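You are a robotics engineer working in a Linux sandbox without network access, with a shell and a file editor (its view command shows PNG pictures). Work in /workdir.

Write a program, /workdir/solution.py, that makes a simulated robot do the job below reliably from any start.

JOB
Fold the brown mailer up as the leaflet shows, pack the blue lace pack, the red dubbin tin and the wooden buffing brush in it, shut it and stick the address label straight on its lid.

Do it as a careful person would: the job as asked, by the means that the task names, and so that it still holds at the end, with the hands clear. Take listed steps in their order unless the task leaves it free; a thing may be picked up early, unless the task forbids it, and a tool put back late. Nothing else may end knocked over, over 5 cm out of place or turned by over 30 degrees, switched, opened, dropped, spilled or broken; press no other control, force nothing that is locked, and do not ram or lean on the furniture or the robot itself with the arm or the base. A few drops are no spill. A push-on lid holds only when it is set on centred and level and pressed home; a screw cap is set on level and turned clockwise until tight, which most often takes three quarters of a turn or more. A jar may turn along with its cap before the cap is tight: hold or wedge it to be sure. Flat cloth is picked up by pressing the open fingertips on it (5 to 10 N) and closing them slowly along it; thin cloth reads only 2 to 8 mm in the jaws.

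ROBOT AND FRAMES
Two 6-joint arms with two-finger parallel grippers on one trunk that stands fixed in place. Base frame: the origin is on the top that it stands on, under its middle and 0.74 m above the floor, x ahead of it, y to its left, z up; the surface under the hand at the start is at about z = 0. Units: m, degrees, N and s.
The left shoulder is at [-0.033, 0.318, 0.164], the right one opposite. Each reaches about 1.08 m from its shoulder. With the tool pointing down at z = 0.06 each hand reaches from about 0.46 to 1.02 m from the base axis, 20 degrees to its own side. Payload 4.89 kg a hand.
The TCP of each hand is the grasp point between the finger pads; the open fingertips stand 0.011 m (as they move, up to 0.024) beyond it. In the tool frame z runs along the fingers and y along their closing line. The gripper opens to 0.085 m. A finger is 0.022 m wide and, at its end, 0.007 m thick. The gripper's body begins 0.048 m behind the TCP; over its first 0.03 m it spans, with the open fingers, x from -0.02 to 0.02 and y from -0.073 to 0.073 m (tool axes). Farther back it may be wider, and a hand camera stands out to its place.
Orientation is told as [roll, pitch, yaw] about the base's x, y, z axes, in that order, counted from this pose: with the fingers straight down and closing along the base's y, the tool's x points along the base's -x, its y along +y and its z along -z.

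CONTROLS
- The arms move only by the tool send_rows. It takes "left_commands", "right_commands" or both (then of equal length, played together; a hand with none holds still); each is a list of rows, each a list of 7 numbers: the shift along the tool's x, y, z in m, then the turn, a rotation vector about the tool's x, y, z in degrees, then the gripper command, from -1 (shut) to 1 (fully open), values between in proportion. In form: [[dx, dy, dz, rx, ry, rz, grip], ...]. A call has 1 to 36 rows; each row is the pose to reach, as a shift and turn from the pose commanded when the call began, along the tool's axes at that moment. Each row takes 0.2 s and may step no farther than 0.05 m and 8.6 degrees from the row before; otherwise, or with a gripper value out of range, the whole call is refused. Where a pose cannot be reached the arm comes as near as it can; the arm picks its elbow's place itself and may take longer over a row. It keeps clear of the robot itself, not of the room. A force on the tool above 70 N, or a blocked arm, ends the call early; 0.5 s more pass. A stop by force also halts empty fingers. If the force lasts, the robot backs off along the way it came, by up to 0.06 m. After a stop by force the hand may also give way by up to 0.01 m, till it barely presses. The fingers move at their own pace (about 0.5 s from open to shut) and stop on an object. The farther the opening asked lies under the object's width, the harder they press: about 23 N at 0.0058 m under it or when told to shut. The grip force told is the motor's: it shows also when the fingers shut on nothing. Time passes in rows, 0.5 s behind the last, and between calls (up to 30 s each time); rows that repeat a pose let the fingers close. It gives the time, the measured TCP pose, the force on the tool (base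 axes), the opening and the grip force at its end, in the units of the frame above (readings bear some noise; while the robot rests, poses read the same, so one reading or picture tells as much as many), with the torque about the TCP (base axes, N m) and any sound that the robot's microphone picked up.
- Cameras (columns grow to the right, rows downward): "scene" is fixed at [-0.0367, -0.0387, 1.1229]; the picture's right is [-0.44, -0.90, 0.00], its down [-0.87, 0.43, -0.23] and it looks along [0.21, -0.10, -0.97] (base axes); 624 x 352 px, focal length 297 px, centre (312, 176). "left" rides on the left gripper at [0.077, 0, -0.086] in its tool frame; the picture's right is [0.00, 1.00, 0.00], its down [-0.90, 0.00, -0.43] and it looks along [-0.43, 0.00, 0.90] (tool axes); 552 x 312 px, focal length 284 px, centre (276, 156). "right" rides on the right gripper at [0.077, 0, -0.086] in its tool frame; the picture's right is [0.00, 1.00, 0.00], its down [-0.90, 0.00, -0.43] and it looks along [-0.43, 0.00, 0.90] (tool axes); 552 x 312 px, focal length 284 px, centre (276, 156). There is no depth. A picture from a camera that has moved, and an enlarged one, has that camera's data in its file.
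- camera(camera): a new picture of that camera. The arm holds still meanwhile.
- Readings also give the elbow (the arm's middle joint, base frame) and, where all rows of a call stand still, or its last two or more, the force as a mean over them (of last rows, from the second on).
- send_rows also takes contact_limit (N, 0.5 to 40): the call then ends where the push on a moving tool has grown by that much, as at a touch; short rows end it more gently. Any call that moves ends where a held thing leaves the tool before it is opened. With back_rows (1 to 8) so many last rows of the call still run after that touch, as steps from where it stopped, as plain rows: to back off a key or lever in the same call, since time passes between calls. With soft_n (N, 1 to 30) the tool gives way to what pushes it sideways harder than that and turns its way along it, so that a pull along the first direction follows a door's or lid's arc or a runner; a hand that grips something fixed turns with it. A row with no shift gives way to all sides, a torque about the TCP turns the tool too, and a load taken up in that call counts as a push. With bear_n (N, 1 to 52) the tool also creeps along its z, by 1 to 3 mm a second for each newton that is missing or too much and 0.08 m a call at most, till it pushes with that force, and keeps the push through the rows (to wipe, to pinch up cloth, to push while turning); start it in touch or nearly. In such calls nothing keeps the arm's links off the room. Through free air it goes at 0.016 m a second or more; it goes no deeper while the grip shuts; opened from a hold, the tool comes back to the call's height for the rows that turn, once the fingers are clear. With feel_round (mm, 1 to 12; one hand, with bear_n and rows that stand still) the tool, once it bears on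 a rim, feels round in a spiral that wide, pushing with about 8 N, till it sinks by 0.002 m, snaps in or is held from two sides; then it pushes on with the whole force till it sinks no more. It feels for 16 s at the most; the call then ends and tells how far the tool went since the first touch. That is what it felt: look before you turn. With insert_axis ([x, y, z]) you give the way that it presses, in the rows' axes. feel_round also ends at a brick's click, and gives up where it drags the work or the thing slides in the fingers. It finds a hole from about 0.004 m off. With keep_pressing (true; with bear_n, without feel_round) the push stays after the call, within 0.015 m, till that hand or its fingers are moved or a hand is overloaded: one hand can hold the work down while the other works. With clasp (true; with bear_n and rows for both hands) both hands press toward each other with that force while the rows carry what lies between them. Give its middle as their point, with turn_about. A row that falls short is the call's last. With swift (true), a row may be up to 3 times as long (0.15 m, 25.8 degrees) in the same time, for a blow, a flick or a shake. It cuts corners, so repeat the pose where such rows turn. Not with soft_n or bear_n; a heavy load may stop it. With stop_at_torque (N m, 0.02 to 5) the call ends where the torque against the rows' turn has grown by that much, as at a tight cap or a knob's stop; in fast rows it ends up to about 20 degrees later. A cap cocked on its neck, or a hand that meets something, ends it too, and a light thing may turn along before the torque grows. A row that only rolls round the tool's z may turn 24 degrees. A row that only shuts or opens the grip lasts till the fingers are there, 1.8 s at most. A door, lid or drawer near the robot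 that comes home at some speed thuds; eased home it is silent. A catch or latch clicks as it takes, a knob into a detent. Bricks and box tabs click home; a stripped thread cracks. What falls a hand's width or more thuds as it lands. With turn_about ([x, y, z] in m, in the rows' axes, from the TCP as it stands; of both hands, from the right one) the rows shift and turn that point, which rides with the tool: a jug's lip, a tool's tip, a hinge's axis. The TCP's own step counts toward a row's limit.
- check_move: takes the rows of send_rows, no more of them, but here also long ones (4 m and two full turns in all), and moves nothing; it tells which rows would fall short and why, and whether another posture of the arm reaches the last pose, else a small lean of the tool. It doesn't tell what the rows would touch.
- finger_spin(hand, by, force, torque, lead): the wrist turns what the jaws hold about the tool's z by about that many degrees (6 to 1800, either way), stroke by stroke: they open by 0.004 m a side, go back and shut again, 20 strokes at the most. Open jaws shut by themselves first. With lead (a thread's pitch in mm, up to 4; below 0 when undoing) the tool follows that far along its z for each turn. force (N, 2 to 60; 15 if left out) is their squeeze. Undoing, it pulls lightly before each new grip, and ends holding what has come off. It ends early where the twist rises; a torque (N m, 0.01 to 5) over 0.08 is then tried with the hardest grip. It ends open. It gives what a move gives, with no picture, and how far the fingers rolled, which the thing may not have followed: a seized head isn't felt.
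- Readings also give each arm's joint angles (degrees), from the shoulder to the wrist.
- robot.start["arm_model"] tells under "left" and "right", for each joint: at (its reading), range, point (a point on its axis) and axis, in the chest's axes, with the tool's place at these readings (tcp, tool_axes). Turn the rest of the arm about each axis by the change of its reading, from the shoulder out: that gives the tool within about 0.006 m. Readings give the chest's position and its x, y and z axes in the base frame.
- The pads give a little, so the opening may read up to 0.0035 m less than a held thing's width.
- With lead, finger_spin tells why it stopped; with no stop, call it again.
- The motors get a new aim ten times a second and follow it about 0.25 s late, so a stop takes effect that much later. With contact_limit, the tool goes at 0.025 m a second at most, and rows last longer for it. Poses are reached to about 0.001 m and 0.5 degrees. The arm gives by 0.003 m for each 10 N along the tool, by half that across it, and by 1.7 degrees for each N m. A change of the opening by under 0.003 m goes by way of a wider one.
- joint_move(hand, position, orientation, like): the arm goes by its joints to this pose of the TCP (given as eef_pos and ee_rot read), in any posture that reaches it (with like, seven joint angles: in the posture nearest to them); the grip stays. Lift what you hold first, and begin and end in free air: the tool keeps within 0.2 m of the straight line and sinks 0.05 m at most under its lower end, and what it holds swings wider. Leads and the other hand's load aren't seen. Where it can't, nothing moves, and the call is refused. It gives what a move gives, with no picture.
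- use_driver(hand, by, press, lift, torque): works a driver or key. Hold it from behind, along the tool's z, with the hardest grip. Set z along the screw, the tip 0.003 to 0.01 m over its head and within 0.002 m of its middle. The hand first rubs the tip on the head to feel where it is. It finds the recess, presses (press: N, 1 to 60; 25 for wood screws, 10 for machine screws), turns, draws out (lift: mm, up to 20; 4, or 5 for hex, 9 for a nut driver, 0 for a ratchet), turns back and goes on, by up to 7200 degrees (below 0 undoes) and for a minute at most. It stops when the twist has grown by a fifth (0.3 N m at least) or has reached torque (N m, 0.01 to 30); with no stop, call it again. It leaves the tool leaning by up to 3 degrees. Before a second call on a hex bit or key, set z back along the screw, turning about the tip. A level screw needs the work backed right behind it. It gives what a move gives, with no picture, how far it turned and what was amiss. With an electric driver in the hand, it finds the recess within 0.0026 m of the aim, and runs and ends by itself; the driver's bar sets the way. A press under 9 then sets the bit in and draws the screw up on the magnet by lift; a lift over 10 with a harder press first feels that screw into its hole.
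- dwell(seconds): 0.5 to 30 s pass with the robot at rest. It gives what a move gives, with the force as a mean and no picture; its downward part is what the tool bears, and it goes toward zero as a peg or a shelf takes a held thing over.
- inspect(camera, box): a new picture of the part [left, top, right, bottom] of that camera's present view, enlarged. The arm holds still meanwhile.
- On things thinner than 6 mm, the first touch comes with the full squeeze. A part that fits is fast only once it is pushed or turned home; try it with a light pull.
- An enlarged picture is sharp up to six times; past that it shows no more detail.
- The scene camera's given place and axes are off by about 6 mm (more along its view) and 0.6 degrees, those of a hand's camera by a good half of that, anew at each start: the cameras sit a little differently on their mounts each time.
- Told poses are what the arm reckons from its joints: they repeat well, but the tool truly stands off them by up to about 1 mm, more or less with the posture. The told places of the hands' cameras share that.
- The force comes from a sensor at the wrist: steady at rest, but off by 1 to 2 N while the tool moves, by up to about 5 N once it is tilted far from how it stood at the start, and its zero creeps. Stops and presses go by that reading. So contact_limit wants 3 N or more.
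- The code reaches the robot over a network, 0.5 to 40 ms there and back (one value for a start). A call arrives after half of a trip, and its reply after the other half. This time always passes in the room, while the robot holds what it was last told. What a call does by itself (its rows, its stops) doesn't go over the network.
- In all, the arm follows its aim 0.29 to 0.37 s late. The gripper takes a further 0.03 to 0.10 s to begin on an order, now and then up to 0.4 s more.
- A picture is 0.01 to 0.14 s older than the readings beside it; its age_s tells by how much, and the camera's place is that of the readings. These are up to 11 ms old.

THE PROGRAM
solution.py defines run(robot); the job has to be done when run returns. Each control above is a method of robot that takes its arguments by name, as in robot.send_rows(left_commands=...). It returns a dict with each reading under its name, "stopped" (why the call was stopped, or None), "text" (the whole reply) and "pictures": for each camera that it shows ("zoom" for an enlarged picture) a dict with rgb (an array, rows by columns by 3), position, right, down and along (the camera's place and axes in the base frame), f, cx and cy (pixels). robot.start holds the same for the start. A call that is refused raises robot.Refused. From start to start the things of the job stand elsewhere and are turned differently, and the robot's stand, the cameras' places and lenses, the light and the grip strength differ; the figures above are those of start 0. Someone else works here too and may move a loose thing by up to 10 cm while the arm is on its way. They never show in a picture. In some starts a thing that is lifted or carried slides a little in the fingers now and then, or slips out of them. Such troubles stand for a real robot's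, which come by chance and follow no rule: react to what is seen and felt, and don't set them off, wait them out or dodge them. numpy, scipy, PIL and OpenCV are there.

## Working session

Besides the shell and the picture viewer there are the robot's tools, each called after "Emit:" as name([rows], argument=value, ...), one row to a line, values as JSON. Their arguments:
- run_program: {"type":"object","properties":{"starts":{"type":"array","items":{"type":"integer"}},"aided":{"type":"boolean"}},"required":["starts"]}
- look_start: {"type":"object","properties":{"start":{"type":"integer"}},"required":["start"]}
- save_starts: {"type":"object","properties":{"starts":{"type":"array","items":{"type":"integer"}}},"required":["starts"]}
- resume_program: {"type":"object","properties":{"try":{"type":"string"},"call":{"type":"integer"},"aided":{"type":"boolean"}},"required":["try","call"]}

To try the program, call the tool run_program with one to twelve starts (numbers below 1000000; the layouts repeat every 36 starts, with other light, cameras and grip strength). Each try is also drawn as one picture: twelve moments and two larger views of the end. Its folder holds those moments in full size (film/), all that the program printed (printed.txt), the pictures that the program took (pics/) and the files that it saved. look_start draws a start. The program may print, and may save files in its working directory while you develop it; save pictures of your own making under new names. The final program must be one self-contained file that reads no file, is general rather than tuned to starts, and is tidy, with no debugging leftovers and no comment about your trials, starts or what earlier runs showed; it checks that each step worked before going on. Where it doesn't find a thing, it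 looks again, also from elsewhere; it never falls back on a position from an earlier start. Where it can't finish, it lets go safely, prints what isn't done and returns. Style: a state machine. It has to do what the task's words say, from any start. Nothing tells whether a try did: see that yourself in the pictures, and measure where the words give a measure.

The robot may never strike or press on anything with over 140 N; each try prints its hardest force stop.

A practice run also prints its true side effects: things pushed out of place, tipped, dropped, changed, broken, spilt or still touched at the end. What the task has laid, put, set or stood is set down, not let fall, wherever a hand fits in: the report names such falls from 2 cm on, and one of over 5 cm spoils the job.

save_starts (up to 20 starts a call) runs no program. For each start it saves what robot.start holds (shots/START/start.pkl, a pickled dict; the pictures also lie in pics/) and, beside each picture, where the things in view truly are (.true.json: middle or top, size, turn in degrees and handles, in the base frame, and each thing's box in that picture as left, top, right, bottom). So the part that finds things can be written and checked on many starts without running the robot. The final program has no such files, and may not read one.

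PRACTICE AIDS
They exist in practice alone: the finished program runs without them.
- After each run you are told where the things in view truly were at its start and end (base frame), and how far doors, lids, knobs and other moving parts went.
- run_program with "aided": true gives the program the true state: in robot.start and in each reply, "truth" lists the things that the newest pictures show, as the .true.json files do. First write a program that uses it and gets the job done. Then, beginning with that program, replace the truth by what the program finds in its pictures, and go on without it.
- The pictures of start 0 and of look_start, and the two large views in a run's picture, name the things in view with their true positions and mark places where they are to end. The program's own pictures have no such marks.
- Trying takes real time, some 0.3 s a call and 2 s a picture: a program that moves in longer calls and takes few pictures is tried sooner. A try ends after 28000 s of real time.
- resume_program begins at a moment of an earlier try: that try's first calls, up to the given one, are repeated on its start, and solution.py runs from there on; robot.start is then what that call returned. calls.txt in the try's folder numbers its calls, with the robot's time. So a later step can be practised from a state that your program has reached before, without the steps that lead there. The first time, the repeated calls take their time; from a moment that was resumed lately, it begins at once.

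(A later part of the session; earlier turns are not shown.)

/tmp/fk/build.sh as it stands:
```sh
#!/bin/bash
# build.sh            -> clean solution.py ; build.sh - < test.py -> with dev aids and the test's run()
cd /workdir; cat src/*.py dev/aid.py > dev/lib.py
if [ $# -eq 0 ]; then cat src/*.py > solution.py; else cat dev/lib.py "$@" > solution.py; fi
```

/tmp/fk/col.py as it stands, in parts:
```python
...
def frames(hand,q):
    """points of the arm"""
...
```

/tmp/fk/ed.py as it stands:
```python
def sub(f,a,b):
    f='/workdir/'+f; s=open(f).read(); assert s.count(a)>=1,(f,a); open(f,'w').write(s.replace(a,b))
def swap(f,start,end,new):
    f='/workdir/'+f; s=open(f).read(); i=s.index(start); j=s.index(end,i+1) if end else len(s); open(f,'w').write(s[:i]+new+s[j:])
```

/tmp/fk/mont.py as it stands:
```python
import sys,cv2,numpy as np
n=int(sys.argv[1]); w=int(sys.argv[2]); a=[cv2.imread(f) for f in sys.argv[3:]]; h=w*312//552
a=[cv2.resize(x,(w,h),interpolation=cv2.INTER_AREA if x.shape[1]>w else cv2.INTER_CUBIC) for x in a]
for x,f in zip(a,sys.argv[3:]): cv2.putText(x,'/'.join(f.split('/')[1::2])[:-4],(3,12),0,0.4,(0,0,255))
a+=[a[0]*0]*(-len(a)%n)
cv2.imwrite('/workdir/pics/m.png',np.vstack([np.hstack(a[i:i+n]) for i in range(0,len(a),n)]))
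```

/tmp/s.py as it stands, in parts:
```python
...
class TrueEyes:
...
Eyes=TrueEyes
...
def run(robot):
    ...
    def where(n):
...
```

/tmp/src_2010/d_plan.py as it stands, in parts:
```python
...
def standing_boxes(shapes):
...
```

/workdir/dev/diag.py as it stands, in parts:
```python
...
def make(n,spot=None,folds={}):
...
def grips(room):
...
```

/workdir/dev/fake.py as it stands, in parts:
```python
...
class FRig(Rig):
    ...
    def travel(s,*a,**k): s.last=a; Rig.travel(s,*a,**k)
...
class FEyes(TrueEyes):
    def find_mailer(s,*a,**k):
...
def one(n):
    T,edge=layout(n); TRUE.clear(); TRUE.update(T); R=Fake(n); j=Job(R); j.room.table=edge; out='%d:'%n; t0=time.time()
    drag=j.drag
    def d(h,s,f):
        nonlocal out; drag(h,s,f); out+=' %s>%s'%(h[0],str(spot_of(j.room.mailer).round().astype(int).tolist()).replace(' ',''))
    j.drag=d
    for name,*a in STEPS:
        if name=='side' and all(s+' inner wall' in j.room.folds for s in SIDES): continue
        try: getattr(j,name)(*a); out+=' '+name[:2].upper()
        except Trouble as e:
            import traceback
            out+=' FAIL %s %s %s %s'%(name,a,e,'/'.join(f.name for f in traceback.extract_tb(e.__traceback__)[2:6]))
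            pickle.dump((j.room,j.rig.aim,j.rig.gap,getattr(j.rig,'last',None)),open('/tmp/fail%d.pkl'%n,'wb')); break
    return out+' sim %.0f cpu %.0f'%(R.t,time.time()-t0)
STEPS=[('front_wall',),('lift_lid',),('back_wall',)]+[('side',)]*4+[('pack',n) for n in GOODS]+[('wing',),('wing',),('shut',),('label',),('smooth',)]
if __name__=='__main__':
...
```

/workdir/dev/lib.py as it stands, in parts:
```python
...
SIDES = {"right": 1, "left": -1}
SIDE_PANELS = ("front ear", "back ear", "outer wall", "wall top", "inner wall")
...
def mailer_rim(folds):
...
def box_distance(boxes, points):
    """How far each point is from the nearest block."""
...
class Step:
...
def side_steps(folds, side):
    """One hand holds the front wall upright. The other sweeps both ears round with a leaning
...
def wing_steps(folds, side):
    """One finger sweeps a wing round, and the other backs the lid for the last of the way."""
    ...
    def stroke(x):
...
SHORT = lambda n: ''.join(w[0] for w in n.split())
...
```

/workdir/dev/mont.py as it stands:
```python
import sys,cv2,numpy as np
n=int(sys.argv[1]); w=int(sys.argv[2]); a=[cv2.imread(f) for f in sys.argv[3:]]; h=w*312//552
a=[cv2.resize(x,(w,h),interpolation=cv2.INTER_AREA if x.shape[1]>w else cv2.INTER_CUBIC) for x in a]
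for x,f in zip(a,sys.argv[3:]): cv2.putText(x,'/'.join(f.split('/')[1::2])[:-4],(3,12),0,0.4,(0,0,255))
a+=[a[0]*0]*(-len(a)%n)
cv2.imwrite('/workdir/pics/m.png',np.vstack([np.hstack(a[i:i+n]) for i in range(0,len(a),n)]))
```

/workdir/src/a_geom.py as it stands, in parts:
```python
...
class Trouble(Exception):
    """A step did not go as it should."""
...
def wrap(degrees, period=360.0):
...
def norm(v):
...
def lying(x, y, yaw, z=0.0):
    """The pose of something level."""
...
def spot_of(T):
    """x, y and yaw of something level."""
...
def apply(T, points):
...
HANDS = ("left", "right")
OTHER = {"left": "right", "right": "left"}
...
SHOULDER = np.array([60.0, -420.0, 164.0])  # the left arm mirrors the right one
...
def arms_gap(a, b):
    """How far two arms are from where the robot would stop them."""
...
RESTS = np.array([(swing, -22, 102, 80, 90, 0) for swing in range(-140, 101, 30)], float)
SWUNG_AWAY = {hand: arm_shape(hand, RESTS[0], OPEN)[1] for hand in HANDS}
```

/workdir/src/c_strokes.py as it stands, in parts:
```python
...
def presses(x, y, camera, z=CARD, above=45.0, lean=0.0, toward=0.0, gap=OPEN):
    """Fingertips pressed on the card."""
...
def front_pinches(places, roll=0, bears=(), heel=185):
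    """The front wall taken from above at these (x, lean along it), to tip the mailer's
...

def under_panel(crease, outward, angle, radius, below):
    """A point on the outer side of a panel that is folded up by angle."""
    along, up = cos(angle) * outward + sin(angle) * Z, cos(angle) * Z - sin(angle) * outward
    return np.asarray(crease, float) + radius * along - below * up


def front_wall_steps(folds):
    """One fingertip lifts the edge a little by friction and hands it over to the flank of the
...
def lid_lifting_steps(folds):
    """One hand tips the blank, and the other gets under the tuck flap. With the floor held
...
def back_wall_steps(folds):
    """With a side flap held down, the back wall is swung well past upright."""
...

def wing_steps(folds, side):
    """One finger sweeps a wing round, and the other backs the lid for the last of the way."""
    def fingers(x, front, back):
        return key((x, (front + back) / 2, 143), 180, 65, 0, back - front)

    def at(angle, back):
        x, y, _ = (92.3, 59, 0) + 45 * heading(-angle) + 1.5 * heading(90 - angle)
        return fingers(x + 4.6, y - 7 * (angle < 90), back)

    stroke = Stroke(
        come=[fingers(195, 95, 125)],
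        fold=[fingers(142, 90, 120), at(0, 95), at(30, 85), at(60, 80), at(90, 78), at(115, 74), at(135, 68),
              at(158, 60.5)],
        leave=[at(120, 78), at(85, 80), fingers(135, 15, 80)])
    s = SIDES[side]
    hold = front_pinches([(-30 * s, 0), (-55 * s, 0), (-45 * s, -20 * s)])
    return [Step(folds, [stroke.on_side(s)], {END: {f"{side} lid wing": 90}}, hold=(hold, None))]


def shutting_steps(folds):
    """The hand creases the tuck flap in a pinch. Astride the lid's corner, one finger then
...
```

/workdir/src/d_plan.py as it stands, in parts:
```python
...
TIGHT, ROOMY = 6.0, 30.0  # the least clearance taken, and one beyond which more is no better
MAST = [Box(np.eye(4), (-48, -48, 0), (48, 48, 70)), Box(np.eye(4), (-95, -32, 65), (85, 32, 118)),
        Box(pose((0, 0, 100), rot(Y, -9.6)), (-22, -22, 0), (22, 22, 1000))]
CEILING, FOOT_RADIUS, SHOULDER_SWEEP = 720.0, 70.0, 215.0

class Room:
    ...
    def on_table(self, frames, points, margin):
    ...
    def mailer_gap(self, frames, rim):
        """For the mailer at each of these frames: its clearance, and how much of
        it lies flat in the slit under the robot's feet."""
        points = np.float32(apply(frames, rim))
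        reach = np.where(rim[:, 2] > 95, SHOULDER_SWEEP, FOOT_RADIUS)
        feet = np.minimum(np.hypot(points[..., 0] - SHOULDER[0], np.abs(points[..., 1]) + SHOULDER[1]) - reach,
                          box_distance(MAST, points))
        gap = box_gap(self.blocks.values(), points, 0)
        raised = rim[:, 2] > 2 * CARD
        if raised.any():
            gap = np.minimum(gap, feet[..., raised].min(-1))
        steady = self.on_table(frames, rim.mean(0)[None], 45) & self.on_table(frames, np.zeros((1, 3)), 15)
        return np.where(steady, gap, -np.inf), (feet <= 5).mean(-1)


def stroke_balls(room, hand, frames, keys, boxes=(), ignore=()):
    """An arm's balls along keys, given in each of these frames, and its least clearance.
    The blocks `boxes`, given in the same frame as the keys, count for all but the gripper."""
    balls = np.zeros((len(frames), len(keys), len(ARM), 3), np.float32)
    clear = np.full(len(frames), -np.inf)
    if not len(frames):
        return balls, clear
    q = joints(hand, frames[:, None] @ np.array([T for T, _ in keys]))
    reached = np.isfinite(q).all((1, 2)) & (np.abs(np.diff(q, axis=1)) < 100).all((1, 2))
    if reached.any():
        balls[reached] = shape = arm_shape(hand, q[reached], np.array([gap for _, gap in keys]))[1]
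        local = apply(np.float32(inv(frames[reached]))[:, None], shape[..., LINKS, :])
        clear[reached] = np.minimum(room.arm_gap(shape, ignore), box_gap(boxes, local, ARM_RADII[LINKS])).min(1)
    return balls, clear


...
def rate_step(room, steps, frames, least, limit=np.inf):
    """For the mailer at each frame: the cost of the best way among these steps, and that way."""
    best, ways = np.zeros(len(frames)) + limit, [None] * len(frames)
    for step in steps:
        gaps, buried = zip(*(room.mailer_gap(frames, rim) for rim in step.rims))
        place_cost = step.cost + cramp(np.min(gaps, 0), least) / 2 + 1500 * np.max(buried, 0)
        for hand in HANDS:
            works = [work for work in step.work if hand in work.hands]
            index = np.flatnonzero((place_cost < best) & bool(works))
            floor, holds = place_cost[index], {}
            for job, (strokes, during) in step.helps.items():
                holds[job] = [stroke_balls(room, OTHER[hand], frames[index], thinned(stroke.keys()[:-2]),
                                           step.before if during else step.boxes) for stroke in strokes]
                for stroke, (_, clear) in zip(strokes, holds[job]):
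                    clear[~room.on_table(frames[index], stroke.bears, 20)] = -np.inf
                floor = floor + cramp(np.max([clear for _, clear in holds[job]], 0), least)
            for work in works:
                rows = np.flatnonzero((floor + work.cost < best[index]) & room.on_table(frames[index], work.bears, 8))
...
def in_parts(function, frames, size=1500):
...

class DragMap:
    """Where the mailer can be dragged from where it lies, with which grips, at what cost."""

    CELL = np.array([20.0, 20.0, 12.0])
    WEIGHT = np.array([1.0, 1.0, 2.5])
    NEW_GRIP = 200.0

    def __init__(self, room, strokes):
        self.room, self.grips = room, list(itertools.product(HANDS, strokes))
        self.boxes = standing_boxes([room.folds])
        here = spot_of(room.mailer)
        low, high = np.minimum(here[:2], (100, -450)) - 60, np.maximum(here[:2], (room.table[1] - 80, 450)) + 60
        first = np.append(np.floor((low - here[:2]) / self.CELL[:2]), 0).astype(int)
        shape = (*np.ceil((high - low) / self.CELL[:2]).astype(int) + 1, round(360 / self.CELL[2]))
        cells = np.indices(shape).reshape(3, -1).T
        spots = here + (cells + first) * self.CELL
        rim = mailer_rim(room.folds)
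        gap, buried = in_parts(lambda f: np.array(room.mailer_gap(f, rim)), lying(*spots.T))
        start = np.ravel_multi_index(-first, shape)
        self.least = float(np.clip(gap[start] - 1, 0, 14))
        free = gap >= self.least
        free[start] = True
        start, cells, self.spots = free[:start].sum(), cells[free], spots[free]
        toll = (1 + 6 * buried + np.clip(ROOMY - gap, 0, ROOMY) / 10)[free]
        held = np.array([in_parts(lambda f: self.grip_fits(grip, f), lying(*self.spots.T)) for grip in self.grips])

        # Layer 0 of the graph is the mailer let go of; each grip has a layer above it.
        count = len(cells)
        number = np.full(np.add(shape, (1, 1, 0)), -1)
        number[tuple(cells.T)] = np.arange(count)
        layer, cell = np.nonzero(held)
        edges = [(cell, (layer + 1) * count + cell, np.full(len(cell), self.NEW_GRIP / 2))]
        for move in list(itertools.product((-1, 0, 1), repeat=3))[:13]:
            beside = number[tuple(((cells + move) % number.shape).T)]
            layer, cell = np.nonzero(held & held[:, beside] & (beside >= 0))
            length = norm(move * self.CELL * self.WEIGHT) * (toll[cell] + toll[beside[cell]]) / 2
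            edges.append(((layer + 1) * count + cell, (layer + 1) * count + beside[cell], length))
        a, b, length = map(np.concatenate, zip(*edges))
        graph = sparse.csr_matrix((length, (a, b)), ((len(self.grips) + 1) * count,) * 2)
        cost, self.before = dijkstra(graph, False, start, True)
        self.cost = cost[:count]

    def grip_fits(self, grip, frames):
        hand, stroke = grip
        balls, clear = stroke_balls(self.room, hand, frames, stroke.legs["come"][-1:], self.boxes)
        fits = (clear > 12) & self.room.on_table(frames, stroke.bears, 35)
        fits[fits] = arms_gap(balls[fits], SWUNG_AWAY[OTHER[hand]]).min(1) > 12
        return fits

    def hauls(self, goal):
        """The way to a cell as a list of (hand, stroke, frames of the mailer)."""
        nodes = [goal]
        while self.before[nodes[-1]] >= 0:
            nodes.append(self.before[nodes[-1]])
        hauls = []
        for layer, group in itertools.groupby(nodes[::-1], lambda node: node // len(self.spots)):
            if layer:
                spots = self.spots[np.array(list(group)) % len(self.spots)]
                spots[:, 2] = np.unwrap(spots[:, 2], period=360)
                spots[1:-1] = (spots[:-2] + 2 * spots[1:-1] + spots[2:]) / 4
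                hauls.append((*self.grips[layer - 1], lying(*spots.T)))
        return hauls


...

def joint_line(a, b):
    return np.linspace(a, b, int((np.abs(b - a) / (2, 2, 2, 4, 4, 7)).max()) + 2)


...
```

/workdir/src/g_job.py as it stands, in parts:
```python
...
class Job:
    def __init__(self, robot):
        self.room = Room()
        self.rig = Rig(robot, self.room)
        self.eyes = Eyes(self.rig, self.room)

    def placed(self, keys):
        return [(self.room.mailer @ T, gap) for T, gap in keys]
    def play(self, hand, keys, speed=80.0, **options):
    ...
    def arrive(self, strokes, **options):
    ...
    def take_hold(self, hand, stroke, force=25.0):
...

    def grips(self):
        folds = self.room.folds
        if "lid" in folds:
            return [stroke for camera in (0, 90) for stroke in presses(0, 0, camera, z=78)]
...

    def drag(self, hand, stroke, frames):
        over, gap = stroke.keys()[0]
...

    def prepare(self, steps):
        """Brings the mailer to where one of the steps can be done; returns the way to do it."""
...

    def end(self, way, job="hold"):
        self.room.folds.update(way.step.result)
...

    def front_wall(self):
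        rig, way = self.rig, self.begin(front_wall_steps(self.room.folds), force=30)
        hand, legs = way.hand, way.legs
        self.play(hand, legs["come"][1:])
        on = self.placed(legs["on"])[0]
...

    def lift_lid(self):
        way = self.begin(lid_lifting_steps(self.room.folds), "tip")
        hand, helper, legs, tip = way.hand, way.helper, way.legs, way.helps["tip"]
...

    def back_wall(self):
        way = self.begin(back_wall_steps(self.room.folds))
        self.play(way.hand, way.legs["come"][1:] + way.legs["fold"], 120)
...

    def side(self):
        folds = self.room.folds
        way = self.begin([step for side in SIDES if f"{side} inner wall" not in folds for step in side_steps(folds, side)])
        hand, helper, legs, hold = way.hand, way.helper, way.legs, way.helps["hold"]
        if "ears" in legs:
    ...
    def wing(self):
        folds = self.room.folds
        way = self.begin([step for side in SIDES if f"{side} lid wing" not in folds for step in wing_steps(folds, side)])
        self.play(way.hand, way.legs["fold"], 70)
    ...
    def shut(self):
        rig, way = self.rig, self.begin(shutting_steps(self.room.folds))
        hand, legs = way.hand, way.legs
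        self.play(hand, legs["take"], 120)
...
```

View /workdir/pics/m.png

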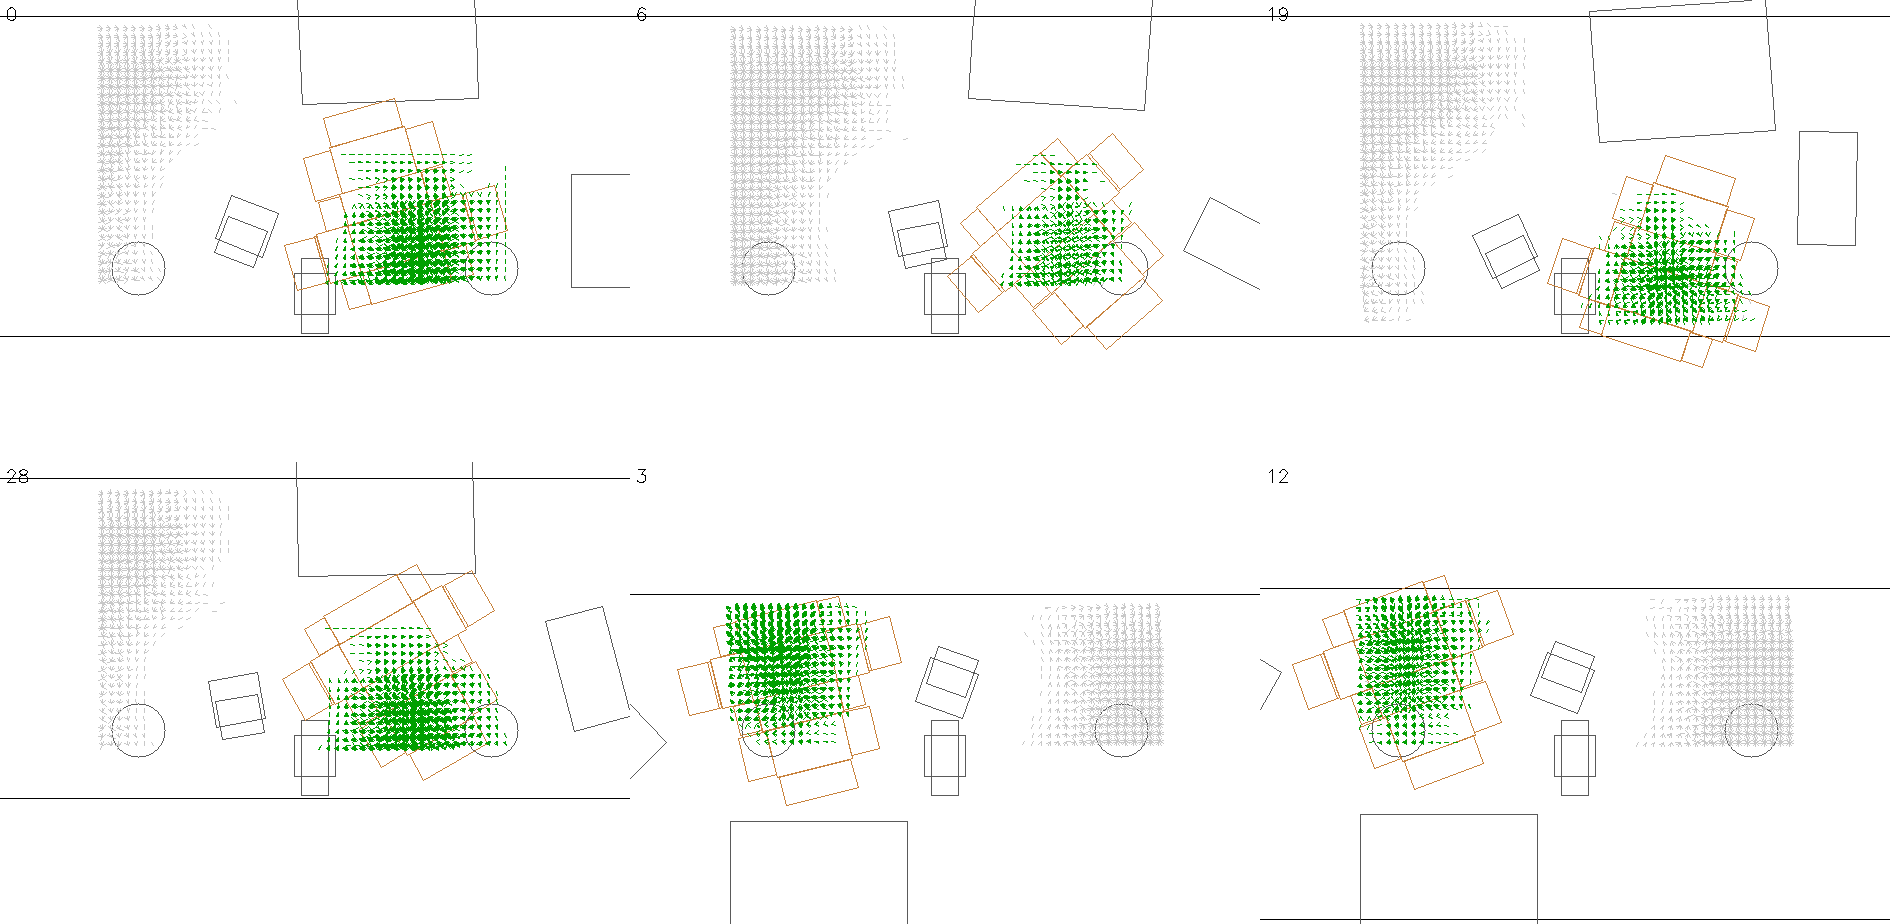

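```bash
cd /workdir; python - <<'E'
import sys; sys.path.insert(0,'dev')
from ed import *
sub('src/d_plan.py','''        reach = np.where(rim[:, 2] > 95, SHOULDER_SWEEP, FOOT_RADIUS)
        feet = np.minimum(np.hypot(points[..., 0] - SHOULDER[0], np.abs(points[..., 1]) + SHOULDER[1]) - reach,
                          box_distance(MAST, points))''','''        feet = np.minimum(np.hypot(points[..., 0] - SHOULDER[0], np.abs(points[..., 1]) + SHOULDER[1]) - FOOT_RADIUS,
                          box_distance(MAST, points))''')
sub('src/d_plan.py','''def stroke_balls(''','''def swings_freely(hand, frames, rim):
    """Whether an arm's shoulder can swing past the mailer, at each of these frames."""
    tall = apply(frames, rim[rim[:, 2] > 95])[..., :2]
    return (norm(tall - SWUNG_AWAY[hand][0, :2]) > SHOULDER_SWEEP).all(-1)


def stroke_balls(''')
sub('src/d_plan.py','720.0, 70.0, 215.0','720.0, 70.0, 225.0')
sub('src/d_plan.py','''        for hand in HANDS:
            works = [work''','''        for hand in HANDS:
            place_cost[~swings_freely(hand, frames, step.rims[-1])] += 100 if step.helps else np.inf
        for hand in HANDS:
            works = [work''')
sub('src/d_plan.py','''        rim = mailer_rim(room.folds)
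        gap, buried = in_parts(lambda f: np.array(room.mailer_gap(f, rim)), lying(*spots.T))''','''        gap, buried = in_parts(lambda f: np.array(room.mailer_gap(f, self.rim)), lying(*spots.T))''')
sub('src/d_plan.py','''        self.boxes = standing_boxes([room.folds])
        here''','''        self.boxes, self.rim = standing_boxes([room.folds]), mailer_rim(room.folds)
        here''')
sub('src/d_plan.py','''self.room.on_table(frames, stroke.bears, 35)
''','''self.room.on_table(frames, stroke.bears, 35) & swings_freely(OTHER[hand], frames, self.rim)
''')
E
dev/build.sh; cd dev; OMP_NUM_THREADS=1 timeout 570 python fake.py 0 3 4 5 6 10 12 13 15 17 18 19 21 22 23 24 25 27 28 29 30 31 32 34 35
```

```text
0: r>[153,-173,-122] FR r>[193,-73,-134] LI BA FAIL side [] there is no room for the hands begin/prepare/plan_step sim 123 cpu 6
3: r>[354,350,128] FR r>[334,430,164] LI FAIL back_wall [] there is no room for the hands begin/prepare/plan_step sim 96 cpu 8
4: r>[24,-156,-66] FR r>[264,-216,78] LI FAIL back_wall [] there is no room for the hands begin/prepare/plan_step sim 107 cpu 6
5: l>[355,289,95] FR r>[335,449,167] LI FAIL back_wall [] there is no room for the hands begin/prepare/plan_step sim 88 cpu 4
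6: r>[289,-260,71] FR r>[349,-240,71] LI r>[389,-220,83] BA l>[489,180,-121] SI r>[389,-360,-97] SI PA PA PA WI r>[349,-260,-97] WI r>[349,-260,-109] SH FAIL label [] there is no room for the hands prepare/plan_step sim 442 cpu 44
10: r>[250,-185,82] FR r>[310,-165,94] LI r>[330,-145,94] BA r>[490,295,-38] r>[510,335,-74] SI r>[470,295,46] SI r>[410,355,-86] SI PA r>[430,355,-74] PA FAIL pack ['buffing brush'] there is no room for the hands prepare/plan_step sim 366 cpu 34
12: r>[353,350,26] FR r>[333,210,-10] LI l>[293,250,-70] BA r>[313,170,-58] SI l>[313,190,-118] SI PA PA PA WI r>[313,210,-82] WI SH LA SM sim 477 cpu 13
13: r>[179,-194,-133] FR r>[119,-134,-133] LI r>[239,-54,-133] BA SI r>[399,-374,-97] SI PA PA PA WI r>[379,-454,-85] WI r>[359,-254,-109] SH LA SM sim 500 cpu 24
15: r>[358,244,88] FR r>[338,404,160] LI FAIL back_wall [] there is no room for the hands begin/prepare/plan_step sim 91 cpu 5
17: l>[352,240,87] FR r>[272,140,-57] LI BA l>[292,120,-57] SI l>[292,140,-129] SI PA PA PA WI r>[312,120,-93] WI SH LA SM sim 465 cpu 10
18: r>[230,-183,85] FR r>[290,-183,85] LI r>[330,-103,85] BA l>[70,-143,13] SI r>[30,-163,1] SI r>[250,-83,-71] SI PA PA PA WI r>[250,-83,-95] WI SH r>[330,-43,-95] LA SM sim 541 cpu 28
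19: l>[-62,-219,-96] FR r>[278,-199,84] LI r>[298,-79,84] BA l>[418,121,-132] SI l>[478,261,84] SI r>[398,241,-96] SI FAIL pack ['lace pack'] there is no room for the hands prepare/plan_step sim 323 cpu 35
21: r>[16,-171,-66] FR FAIL lift_lid [] there is no room for the hands begin/prepare/plan_step sim 46 cpu 3
22: r>[22,-164,-65] FR r>[322,-164,91] LI BA r>[502,256,-41] r>[502,316,-77] SI r>[462,276,43] SI r>[402,316,-89] SI PA r>[402,296,-77] PA PA WI r>[402,156,7] WI SH r>[402,156,-17] LA SM sim 569 cpu 32
23: r>[10,-160,-63] FR l>[290,-200,81] LI r>[330,-100,93] BA l>[310,40,57] SI r>[470,360,-75] SI r>[450,340,-99] SI PA r>[450,340,-75] PA PA WI r>[450,240,21] WI SH LA SM sim 564 cpu 26
24: r>[283,-221,84] FR r>[323,-241,72] LI r>[363,-181,96] BA l>[483,99,-132] SI r>[383,-361,-96] SI PA PA PA r>[363,-281,-96] WI r>[323,-241,-96] WI r>[343,-241,-108] SH FAIL label [] there is no room for the hands prepare/plan_step sim 455 cpu 45
25: l>[115,-154,55] FR r>[275,-214,79] LI FAIL back_wall [] there is no room for the hands begin/prepare/plan_step sim 98 cpu 5
27: r>[286,-240,71] FR LI FAIL back_wall [] there is no room for the hands begin/prepare/plan_step sim 76 cpu 5
28: FR r>[324,-195,84] LI r>[344,-155,96] BA r>[484,285,-24] r>[484,365,-72] SI r>[384,-275,-84] SI PA PA PA WI r>[304,-215,-96] WI SH LA SM sim 506 cpu 24
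29: r>[408,350,112] FR r>[368,430,-176] LI l>[328,330,-140] BA l>[348,210,-68] SI r>[348,250,-104] SI PA PA PA r>[348,250,-92] WI r>[348,250,-80] WI SH LA SM sim 518 cpu 25
30: r>[-6,-164,-58] FR FAIL lift_lid [] there is no room for the hands begin/prepare/plan_step sim 42 cpu 3
31: r>[343,373,135] FR r>[343,433,159] LI FAIL back_wall [] there is no room for the hands begin/prepare/plan_step sim 99 cpu 8
32: r>[283,238,107] FR LI FAIL back_wall [] there is no room for the hands begin/prepare/plan_step sim 92 cpu 11
34: r>[279,-195,82] FR LI r>[339,-155,94] BA l>[79,-155,10] SI r>[379,-295,-86] SI PA PA PA WI r>[279,-195,-98] WI SH r>[339,-215,-98] LA SM sim 488 cpu 29
35: r>[302,168,-180] FR LI BA l>[302,168,-120] SI r>[302,168,-60] SI r>[302,208,-72] PA r>[302,168,-60] PA PA WI r>[302,168,-96] WI SH FAIL label [] the arms find no clear way arrive/travel/travel sim 437 cpu 36
```

```bash
cd /workdir/dev; cat > d2.py <<'E'
from diag import *
import cProfile,pstats
room=make(int(sys.argv[1]))
def go():
  F={}
  for name,f,res in (('front',front_wall_steps,{'front wall':80}),('lift',lid_lifting_steps,{'back wall':40}),('back',back_wall_steps,{'back wall':81}),
     ('side',lambda F:side_steps(F,'left')[:1],{f'left {n}':90 for n in SIDE_PANELS}),('side2',lambda F:side_steps(F,'right')[:1],{f'right {n}':90 for n in SIDE_PANELS}),
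     ('wing',lambda F:wing_steps(F,'left'),{'left lid wing':90,'right lid wing':90}),('shut',shutting_steps,{})):
    room.folds=dict(F); t=time.time(); d=DragMap(room,grips(room)); t1=time.time(); steps=f(F)
    c=in_parts(lambda fr:rate_step(room,steps,fr,10)[0],lying(*d.spots.T),1000)
    print(name,len(d.spots),'drag %.1f rate %.1f'%(t1-t,time.time()-t1),'ok',np.isfinite(c).sum(),'good',(c<250).sum()); F.update(res)
cProfile.run('go()','/tmp/p'); pstats.Stats('/tmp/p').sort_stats('tottime').print_stats(10)
E
OMP_NUM_THREADS=1 python d2.py 4 | cut -c1-150
```

```text
front 10066 drag 2.2 rate 7.4 ok 2926 good 2557
lift 41623 drag 8.0 rate 18.3 ok 1230 good 1075
back 34693 drag 5.8 rate 19.5 ok 2310 good 1982
side 37062 drag 5.4 rate 7.1 ok 761 good 528
side2 37546 drag 4.5 rate 7.1 ok 0 good 0
wing 16079 drag 1.6 rate 3.7 ok 2123 good 1925
shut 16225 drag 1.6 rate 10.7 ok 7062 good 6643
Wed Dec 23 20:34:35 2026    /tmp/p

         25418663 function calls (25418607 primitive calls) in 102.916 seconds

   Ordered by: internal time
   List reduced from 335 to 10 due to restriction <10>

   ncalls  tottime  percall  cumtime  percall filename:lineno(function)
    26222   24.415    0.001   29.446    0.001 /workdir/dev/lib.py:318(box_distance)
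    52438   16.302    0.000   21.978    0.000 /workdir/dev/lib.py:193(ball_gap)
   619940    7.604    0.000    7.604    0.000 {method 'reduce' of 'numpy.ufunc' objects}
    12055    7.448    0.001   16.904    0.001 /workdir/dev/lib.py:171(arm_shape)
   159322    5.709    0.000    6.304    0.000 /workdir/dev/lib.py:88(apply)
    12358    3.919    0.000   11.072    0.001 /workdir/dev/lib.py:151(joints)
   112053    3.815    0.000   11.630    0.000 /workdir/dev/lib.py:56(rot)
   176276    3.813    0.000    3.813    0.000 {built-in method numpy._core._multiarray_umath.c_einsum}
     1056    2.831    0.003   13.385    0.013 /workdir/dev/lib.py:734(mailer_gap)
    15490    1.750    0.000   67.719    0.004 /workdir/dev/lib.py:754(stroke_balls)
```

```bash
cd /workdir; python - <<'E'
import sys; sys.path.insert(0,'dev')
from ed import *
swap('src/d_plan.py','class DragMap:','def joint_line','''class DragMap:
    """What it costs to drag the mailer, folded so far, to each cell of a grid of places and turns.
    It sets out from where it lies, or from any cell at the cost that `sources` gives."""

    CELL = np.array([20.0, 20.0, 12.0])
    WEIGHT = np.array([0.5, 0.5, 1.25])
    NEW_GRIP = 120.0

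    def __init__(self, room, folds, sources=None):
        self.room, self.grips = room, list(itertools.product(HANDS, drag_grips(folds)))
        self.boxes, self.rim = standing_boxes([folds]), mailer_rim(folds)
        here = spot_of(room.mailer)
        low, high = np.minimum(here[:2], (100, -450)) - 60, np.maximum(here[:2], (room.table[1] - 80, 450)) + 60
        first = np.append(np.floor((low - here[:2]) / self.CELL[:2]), 0).astype(int)
        shape = (*np.ceil((high - low) / self.CELL[:2]).astype(int) + 1, round(360 / self.CELL[2]))
        cells = np.indices(shape).reshape(3, -1).T
        self.spots, count = here + (cells + first) * self.CELL, len(cells)
        if sources is None:
            sources = np.where((cells == -first).all(1), 1.0, np.inf)
        starts = np.flatnonzero(np.isfinite(sources))
        gap, buried = in_parts(lambda f: np.array(room.mailer_gap(f, self.rim)), lying(*self.spots.T))
        free = gap >= np.clip(gap[starts].min() - 1, 0, TIGHT + 4)
        free[starts] = True
        toll = 1 + 6 * buried + np.clip(ROOMY - gap, 0, ROOMY) / 5
        held = np.zeros((len(self.grips), count), bool)
        held[:, free] = [in_parts(lambda f: self.grip_fits(grip, f), lying(*self.spots[free].T)) for grip in self.grips]

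        # Layer 0 of the graph is the mailer let go of; each grip has a layer above it.
        self.root = (len(self.grips) + 1) * count
        number = np.full(np.add(shape, (1, 1, 0)), -1)
        number[tuple(cells.T)] = np.arange(count)
        layer, cell = np.nonzero(held)
        edges = [(np.full(len(starts), self.root), starts, sources[starts]),
                 (cell, (layer + 1) * count + cell, np.full(len(cell), self.NEW_GRIP / 2))]
        for move in list(itertools.product((-1, 0, 1), repeat=3))[:13]:
            beside = number[tuple(((cells + move) % number.shape).T)]
            layer, cell = np.nonzero(held & held[:, beside] & (beside >= 0))
            length = norm(move * self.CELL * self.WEIGHT) * (toll[cell] + toll[beside[cell]]) / 2
            edges.append(((layer + 1) * count + cell, (layer + 1) * count + beside[cell], length))
        a, b, length = map(np.concatenate, zip(*edges))
        cost, self.before = dijkstra(sparse.csr_matrix((length, (a, b)), (self.root + 1,) * 2), False, self.root, True)
        self.cost = cost[:count]

    def grip_fits(self, grip, frames):
        hand, stroke = grip
        balls, clear = stroke_balls(self.room, hand, frames, stroke.legs["come"][-1:], self.boxes)
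        fits = (clear > 12) & self.room.on_table(frames, stroke.bears, 35) & swings_freely(OTHER[hand], frames, self.rim)
        fits[fits] = arms_gap(balls[fits], SWUNG_AWAY[OTHER[hand]]).min(1) > 12
        return fits

    def trail(self, goal):
        nodes = [goal]
        while self.before[nodes[-1]] != self.root:
            nodes.append(self.before[nodes[-1]])
        return nodes[::-1]

    def hauls(self, goal):
        """The way to a cell as a list of (hand, stroke, frames of the mailer)."""
        hauls = []
        for layer, group in itertools.groupby(self.trail(goal), lambda node: node // len(self.spots)):
            if layer:
                spots = self.spots[np.array(list(group)) % len(self.spots)]
                spots[:, 2] = np.unwrap(spots[:, 2], period=360)
                spots[1:-1] = (spots[:-2] + 2 * spots[1:-1] + spots[2:]) / 4
                hauls.append((*self.grips[layer - 1], lying(*spots.T)))
        return hauls

    def rate(self, steps, slack=0.0, best=np.inf):
        """The cost of dragging to each cell and doing one of the steps there, and the ways.
        Cells that cost more than the best one by over `slack` are left out."""
        costs, ways = np.full(len(self.cost), np.inf), np.empty(len(self.cost), object)
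        order = np.argsort(self.cost)
        for k in range(0, len(order), 500):
            cells = order[k:k + 500][self.cost[order[k:k + 500]] < best + slack]
            if not len(cells):
                break
            costs[cells], ways[cells] = rate_step(self.room, steps, lying(*self.spots[cells].T), TIGHT + 4,
                                                  best + slack - self.cost[cells])
            costs[cells] += self.cost[cells]
            best = min(best, costs[cells].min())
        return costs, ways


def spot_distance(a, b):
    return norm(wrap(a - b, np.array([1e9, 1e9, 360])) * (1, 1, 2.5))


def plan_folding(room, folds, slack, sources=None):
    """Finds places for all the folds up to the open box, so that none leads into a dead end.
    Returns the cell set out from and a list of (folds to make, spot), or None."""
    groups = [list(group) for _, group in itertools.groupby(folding_steps(folds), lambda step: step.result)]
    if not groups:
        return sources.argmin(), []
    drags = DragMap(room, folds, sources)
    options = []
    for steps in groups:
        best = min((costs.min() for costs, _ in options), default=np.inf)
        options.append((drags.rate(steps, slack, best)[0], steps[0].result))
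    for costs, result in sorted(options, key=lambda option: option[0].min()):
        found = np.isfinite(costs.min()) and plan_folding(room, {**folds, **result}, slack, costs)
        if found:
            return drags.trail(found[0])[0], [(result, drags.spots[found[0]])] + found[1]
    return None


def plan_step(room, steps, content, aim=None):
    """Returns the hauls that bring the mailer to where one of the steps can be done, near the
    spot `aim`, and the way to do it there. It stays where it is if that costs under `content`."""
    def detour(spots):
        return 0 if aim is None else 10 * np.maximum(spot_distance(spots, aim) - 15, 0)

    (best,), (way,) = rate_step(room, steps, room.mailer[None], TIGHT)
    best += detour(spot_of(room.mailer))
    if best < content:
        return [], way
    drags = DragMap(room, room.folds)
    drags.cost += detour(drags.spots)
    costs, ways = drags.rate(steps, best=best)
    if costs.min() < best:
        return drags.hauls(costs.argmin()), ways[costs.argmin()]
    if way is None:
        raise Trouble("there is no room for the hands")
    return [], way


''')
sub('src/c_strokes.py','''def wing_steps(''','''def folding_steps(folds):
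    """The steps that may come next on the way from the blank to the open box."""
    if "front wall" not in folds:
        return front_wall_steps(folds)
    if "back wall" not in folds:
        return lid_lifting_steps(folds)
    if folds["back wall"] < 60:
        return back_wall_steps(folds)
    return [step for side in SIDES if f"{side} inner wall" not in folds for step in side_steps(folds, side)]


def wing_steps(''')
sub('src/c_strokes.py','''def under_panel(''','''def drag_grips(folds):
    """The holds by which the mailer can be slid over the table."""
    if "lid" in folds:
        return [stroke for camera in (0, 90) for stroke in presses(0, 0, camera, z=78)]
    strokes = front_pinches([(-60, 0), (60, 0)]) if "front wall" in folds else []
    spots = [(222 * s, 0, 0) for side, s in SIDES.items() if f"{side} outer wall" not in folds]
    spots += [(0, y, 90) for name, y in (("front wall", -95), ("back wall", 97), ("back wall", 285)) if name not in folds]
    return strokes + [stroke for spot in spots for stroke in presses(*spot)]


def under_panel(''')
swap('src/g_job.py','    def grips(self)','    def drag(','')
swap('src/g_job.py','    def prepare(','    def end(','''    def prepare(self, steps, aim=None):
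        """Brings the mailer to where one of the steps can be done; returns the way to do it."""
        for attempt in range(4):
            self.eyes.find_mailer()
            hauls, way = plan_step(self.room, steps, 1500 if attempt else 400, aim)
            if not hauls:
                return way
            for haul in hauls:
                self.drag(*haul)
        raise Trouble("the mailer does not come to where there is room")

    def fold(self):
        """Makes the next fold on the way from the blank to the open box."""
        room = self.room
        if not self.itinerary:
            found = plan_folding(room, room.folds, 300) or plan_folding(room, room.folds, np.inf)
            if not found:
                raise Trouble("there is no room to fold the mailer")
            self.itinerary = found[1]
        result, aim = self.itinerary.pop(0)
        way = self.prepare([step for step in folding_steps(room.folds) if step.result == result], aim)
        if "front wall" in result:
            self.front_wall(way)
        elif "back wall" not in result:
            self.side(way)
        elif "back wall" in room.folds:
            self.back_wall(way)
        else:
            self.lift_lid(way)

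    def begin(self, way, job="hold", force=25.0):
        self.arrive({way.helper: way.helps[job], way.hand: way.work})
        self.take_hold(way.helper, way.helps[job], force)
        self.eyes.find_mailer()
        self.play(way.hand, way.legs["come"][:1])

''')
sub('src/g_job.py','''        self.eyes = Eyes(self.rig, self.room)
''','''        self.eyes = Eyes(self.rig, self.room)
        self.itinerary = []
''')
sub('src/g_job.py','''    def front_wall(self):
        rig, way = self.rig, self.begin(front_wall_steps(self.room.folds), force=30)
        hand, legs = way.hand, way.legs
''','''    def front_wall(self, way):
        rig, hand, legs = self.rig, way.hand, way.legs
        self.begin(way, force=30)
''')
sub('src/g_job.py','''    def lift_lid(self):
        way = self.begin(lid_lifting_steps(self.room.folds), "tip")''','''    def lift_lid(self, way):
        self.begin(way, "tip")''')
sub('src/g_job.py','''    def back_wall(self):
        way = self.begin(back_wall_steps(self.room.folds))''','''    def back_wall(self, way):
        self.begin(way)''')
swap('src/g_job.py','    def side(self)','        hand, helper, legs, hold','''    def side(self, way):
        self.begin(way)
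''')
sub('src/g_job.py','''way = self.begin([step for side in SIDES if f"{side} lid wing" not in folds for step in wing_steps(folds, side)])''','''way = self.prepare([step for side in SIDES if f"{side} lid wing" not in folds for step in wing_steps(folds, side)])
        self.begin(way)''')
sub('src/g_job.py','''self.begin(shutting_steps(self.room.folds))
        hand, legs = way.hand, way.legs''','''self.prepare(shutting_steps(self.room.folds))
        hand, legs = way.hand, way.legs
        self.begin(way)''')
sub('dev/fake.py',"if name=='side' and","if name=='fold' and")
sub('dev/fake.py',"[('front_wall',),('lift_lid',),('back_wall',)]+[('side',)]*4","[('fold',)]*7")
sub('dev/fake.py',"    j.drag=d\n","""    j.drag=d; prep=j.prepare
    def p(steps,*a):
        nonlocal out; w=prep(steps,*a); out+=' %s%d'%(w.hand[0],rate_step(j.room,[w.step],j.room.mailer[None],TIGHT)[0][0]); return w
    j.prepare=p
""")
sub('dev/fake.py',"out+=' '+name[:2].upper()","out+=name[:2].upper() if name!='fold' else SHORT(list(j.room.folds)[-1]).upper()")
E
dev/build.sh; cd dev; OMP_NUM_THREADS=1 timeout 570 python fake.py 0 3 4 5 15 21 25 27 30 31 32 1
```

```text
multiprocessing.pool.RemoteTraceback: 
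"""
Traceback (most recent call last):
  File "/workdir/dev/fake.py", line 34, in one
    try: getattr(j,name)(*a); out+=name[:2].upper() if name!='fold' else SHORT(list(j.room.folds)[-1]).upper()
         ~~~~~~~~~~~~~~~^^^^
  File "/workdir/dev/lib.py", line 1266, in fold
    found = plan_folding(room, room.folds, 300) or plan_folding(room, room.folds, np.inf)
            ~~~~~~~~~~~~^^^^^^^^^^^^^^^^^^^^^^^
  File "/workdir/dev/lib.py", line 975, in plan_folding
    drags = DragMap(room, folds, sources)
  File "/workdir/dev/lib.py", line 893, in __init__
    here = spot_of(room.mailer)
  File "/workdir/dev/lib.py", line 76, in spot_of
    return np.array([T[0, 3], T[1, 3], atan2(T[1, 0], T[0, 0])])
                     ~^^^^^^
TypeError: 'NoneType' object is not subscriptable
"""

The above exception was the direct cause of the following exception:

Traceback (most recent call last):
  File "/workdir/dev/fake.py", line 43, in <module>
    for o in Pool(2).imap(one,[int(a) for a in sys.argv[1:]] or range(36)): print(o,flush=True)
             ~~~~~~~~~~~~^^^^^^^^^^^^^^^^^^^^^^^^^^^^^^^^^^^^^^^^^^^^^^^^^
TypeError: 'NoneType' object is not subscriptable
```

```bash
cd /workdir; python - <<'E'
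import sys; sys.path.insert(0,'dev')
from ed import *
sub('src/g_job.py','''        room = self.room
        if not self.itinerary:
''','''        room = self.room
        if not self.itinerary:
            self.eyes.find_mailer()
''')
E
dev/build.sh; cd dev; OMP_NUM_THREADS=1 timeout 570 python fake.py 0 3 4 5 15 21 25 27 30 31 32 1
```

```text
0: r>[153,-173,-122] r203FW r>[193,-73,-134] r124BW r>[253,-53,-134] r50BW r>[293,-13,-122] l192LIW r>[393,-273,-86] r192RIW FAIL pack ['lace pack'] there is no room for the hands p/prepare/plan_step sim 259 cpu 47
3: r>[334,250,20] r85FW r>[314,190,-16] l226BW l>[274,210,-64] l165BW l>[314,170,-64] r192RIW r>[294,170,-124] l197LIW l5PA l5PA l5PA l328WI r>[314,170,-88] r0WI l0SH l64LA l0SM sim 460 cpu 29
4: l>[224,-196,78] r106FW r>[284,-176,90] r276BW r>[304,-96,90] r69BW l>[44,-136,18] r457LIW r>[24,-176,-6] l679RBE r>[244,-136,-66] r191RIW r160PA r0PA r0PA r>[244,-96,-78] r0WI r>[264,-96,-90] l0WI r0SH l309LA l0SM sim 546 cpu 71
5: r>[335,249,-1] r143FW l555BW l>[275,209,-61] l286BW l>[315,169,-61] r192RIW l>[295,189,-121] l388LIW l104PA l165PA l104PA r>[295,229,-73] r8WI r>[315,209,-97] l17WI r>[315,209,-73] l0SH r120LA l0SM sim 503 cpu 25
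15: r>[338,244,4] r111FW r>[318,204,-20] l241BW l>[278,224,-68] l130BW r>[318,164,-56] r192RIW l>[298,204,-116] l334LIW l0PA l186PA l66PA r>[318,204,-92] l0WI r>[318,204,-80] r0WI l0SH r256LA l0SM sim 473 cpu 27
21: l>[216,-91,138] l189FW r>[256,69,-162] r277BW r197BW l>[336,109,-114] l192LIW r>[416,189,30] l593RBE r>[376,329,-78] r191RIW r0PA r>[396,309,-66] r0PA r0PA l0WI r>[376,349,-90] r0WI r>[396,309,-66] l0SH r>[376,289,-66] l64LA l0SM sim 536 cpu 56
25: r>[215,-174,79] r130FW r>[295,-154,91] r367BW r>[315,-114,91] r54BW l>[415,226,-113] l192LIW r>[375,126,19] l592RBE r>[355,246,-89] r191RIW r2PA r>[375,246,-77] r0PA r0PA l0WI r>[395,206,-41] r0WI l180SH l110LA l0SM sim 552 cpu 67
27: r>[306,-200,83] r60FW r196BW r>[426,40,35] l50BW r>[406,440,-73] l192LIW r>[386,480,-73] r192RIW r60PA r>[446,420,-37] r0PA r0PA l78WI r>[366,360,-85] r0WI r>[386,320,-61] l0SH r>[386,300,-49] l252LA l0SM sim 553 cpu 88
30: FAIL fold [] there is no room to fold the mailer  sim 0 cpu 7
31: r>[323,213,-9] r126FW l271BW l>[283,233,-69] l107BW r>[303,153,-57] r227RIW l>[303,193,-117] l192LIW l0PA l67PA l0PA r>[303,193,-105] l26WI r>[303,213,-81] r0WI l153SH r256LA l>[323,213,-81] l0SM sim 491 cpu 25
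32: r>[283,98,-49] r112FW l24BW l90BW r192RIW r>[303,98,-121] l192LIW FAIL pack ['lace pack'] there is no room for the hands p/prepare/plan_step sim 217 cpu 33
1: r>[286,186,-19] r36FW r>[286,126,-55] l24BW l90BW r>[326,126,-55] r192RIW r>[306,126,-127] l192LIW l0PA l0PA l0PA l40WI r>[306,126,-91] r0WI l0SH r>[306,166,-67] l64LA l0SM sim 471 cpu 27
```

```bash
cd /workdir
(cd dev; OMP_NUM_THREADS=1 nohup python fake.py > /tmp/fake_all.txt 2>&1 &) ; python dev/mont.py 3 624 $(for s in 0 4 6 13 26 30 1 3 8 11 29 35; do echo shots/$s/pics/000_scene.png; done)
```

```text
(no output)
```

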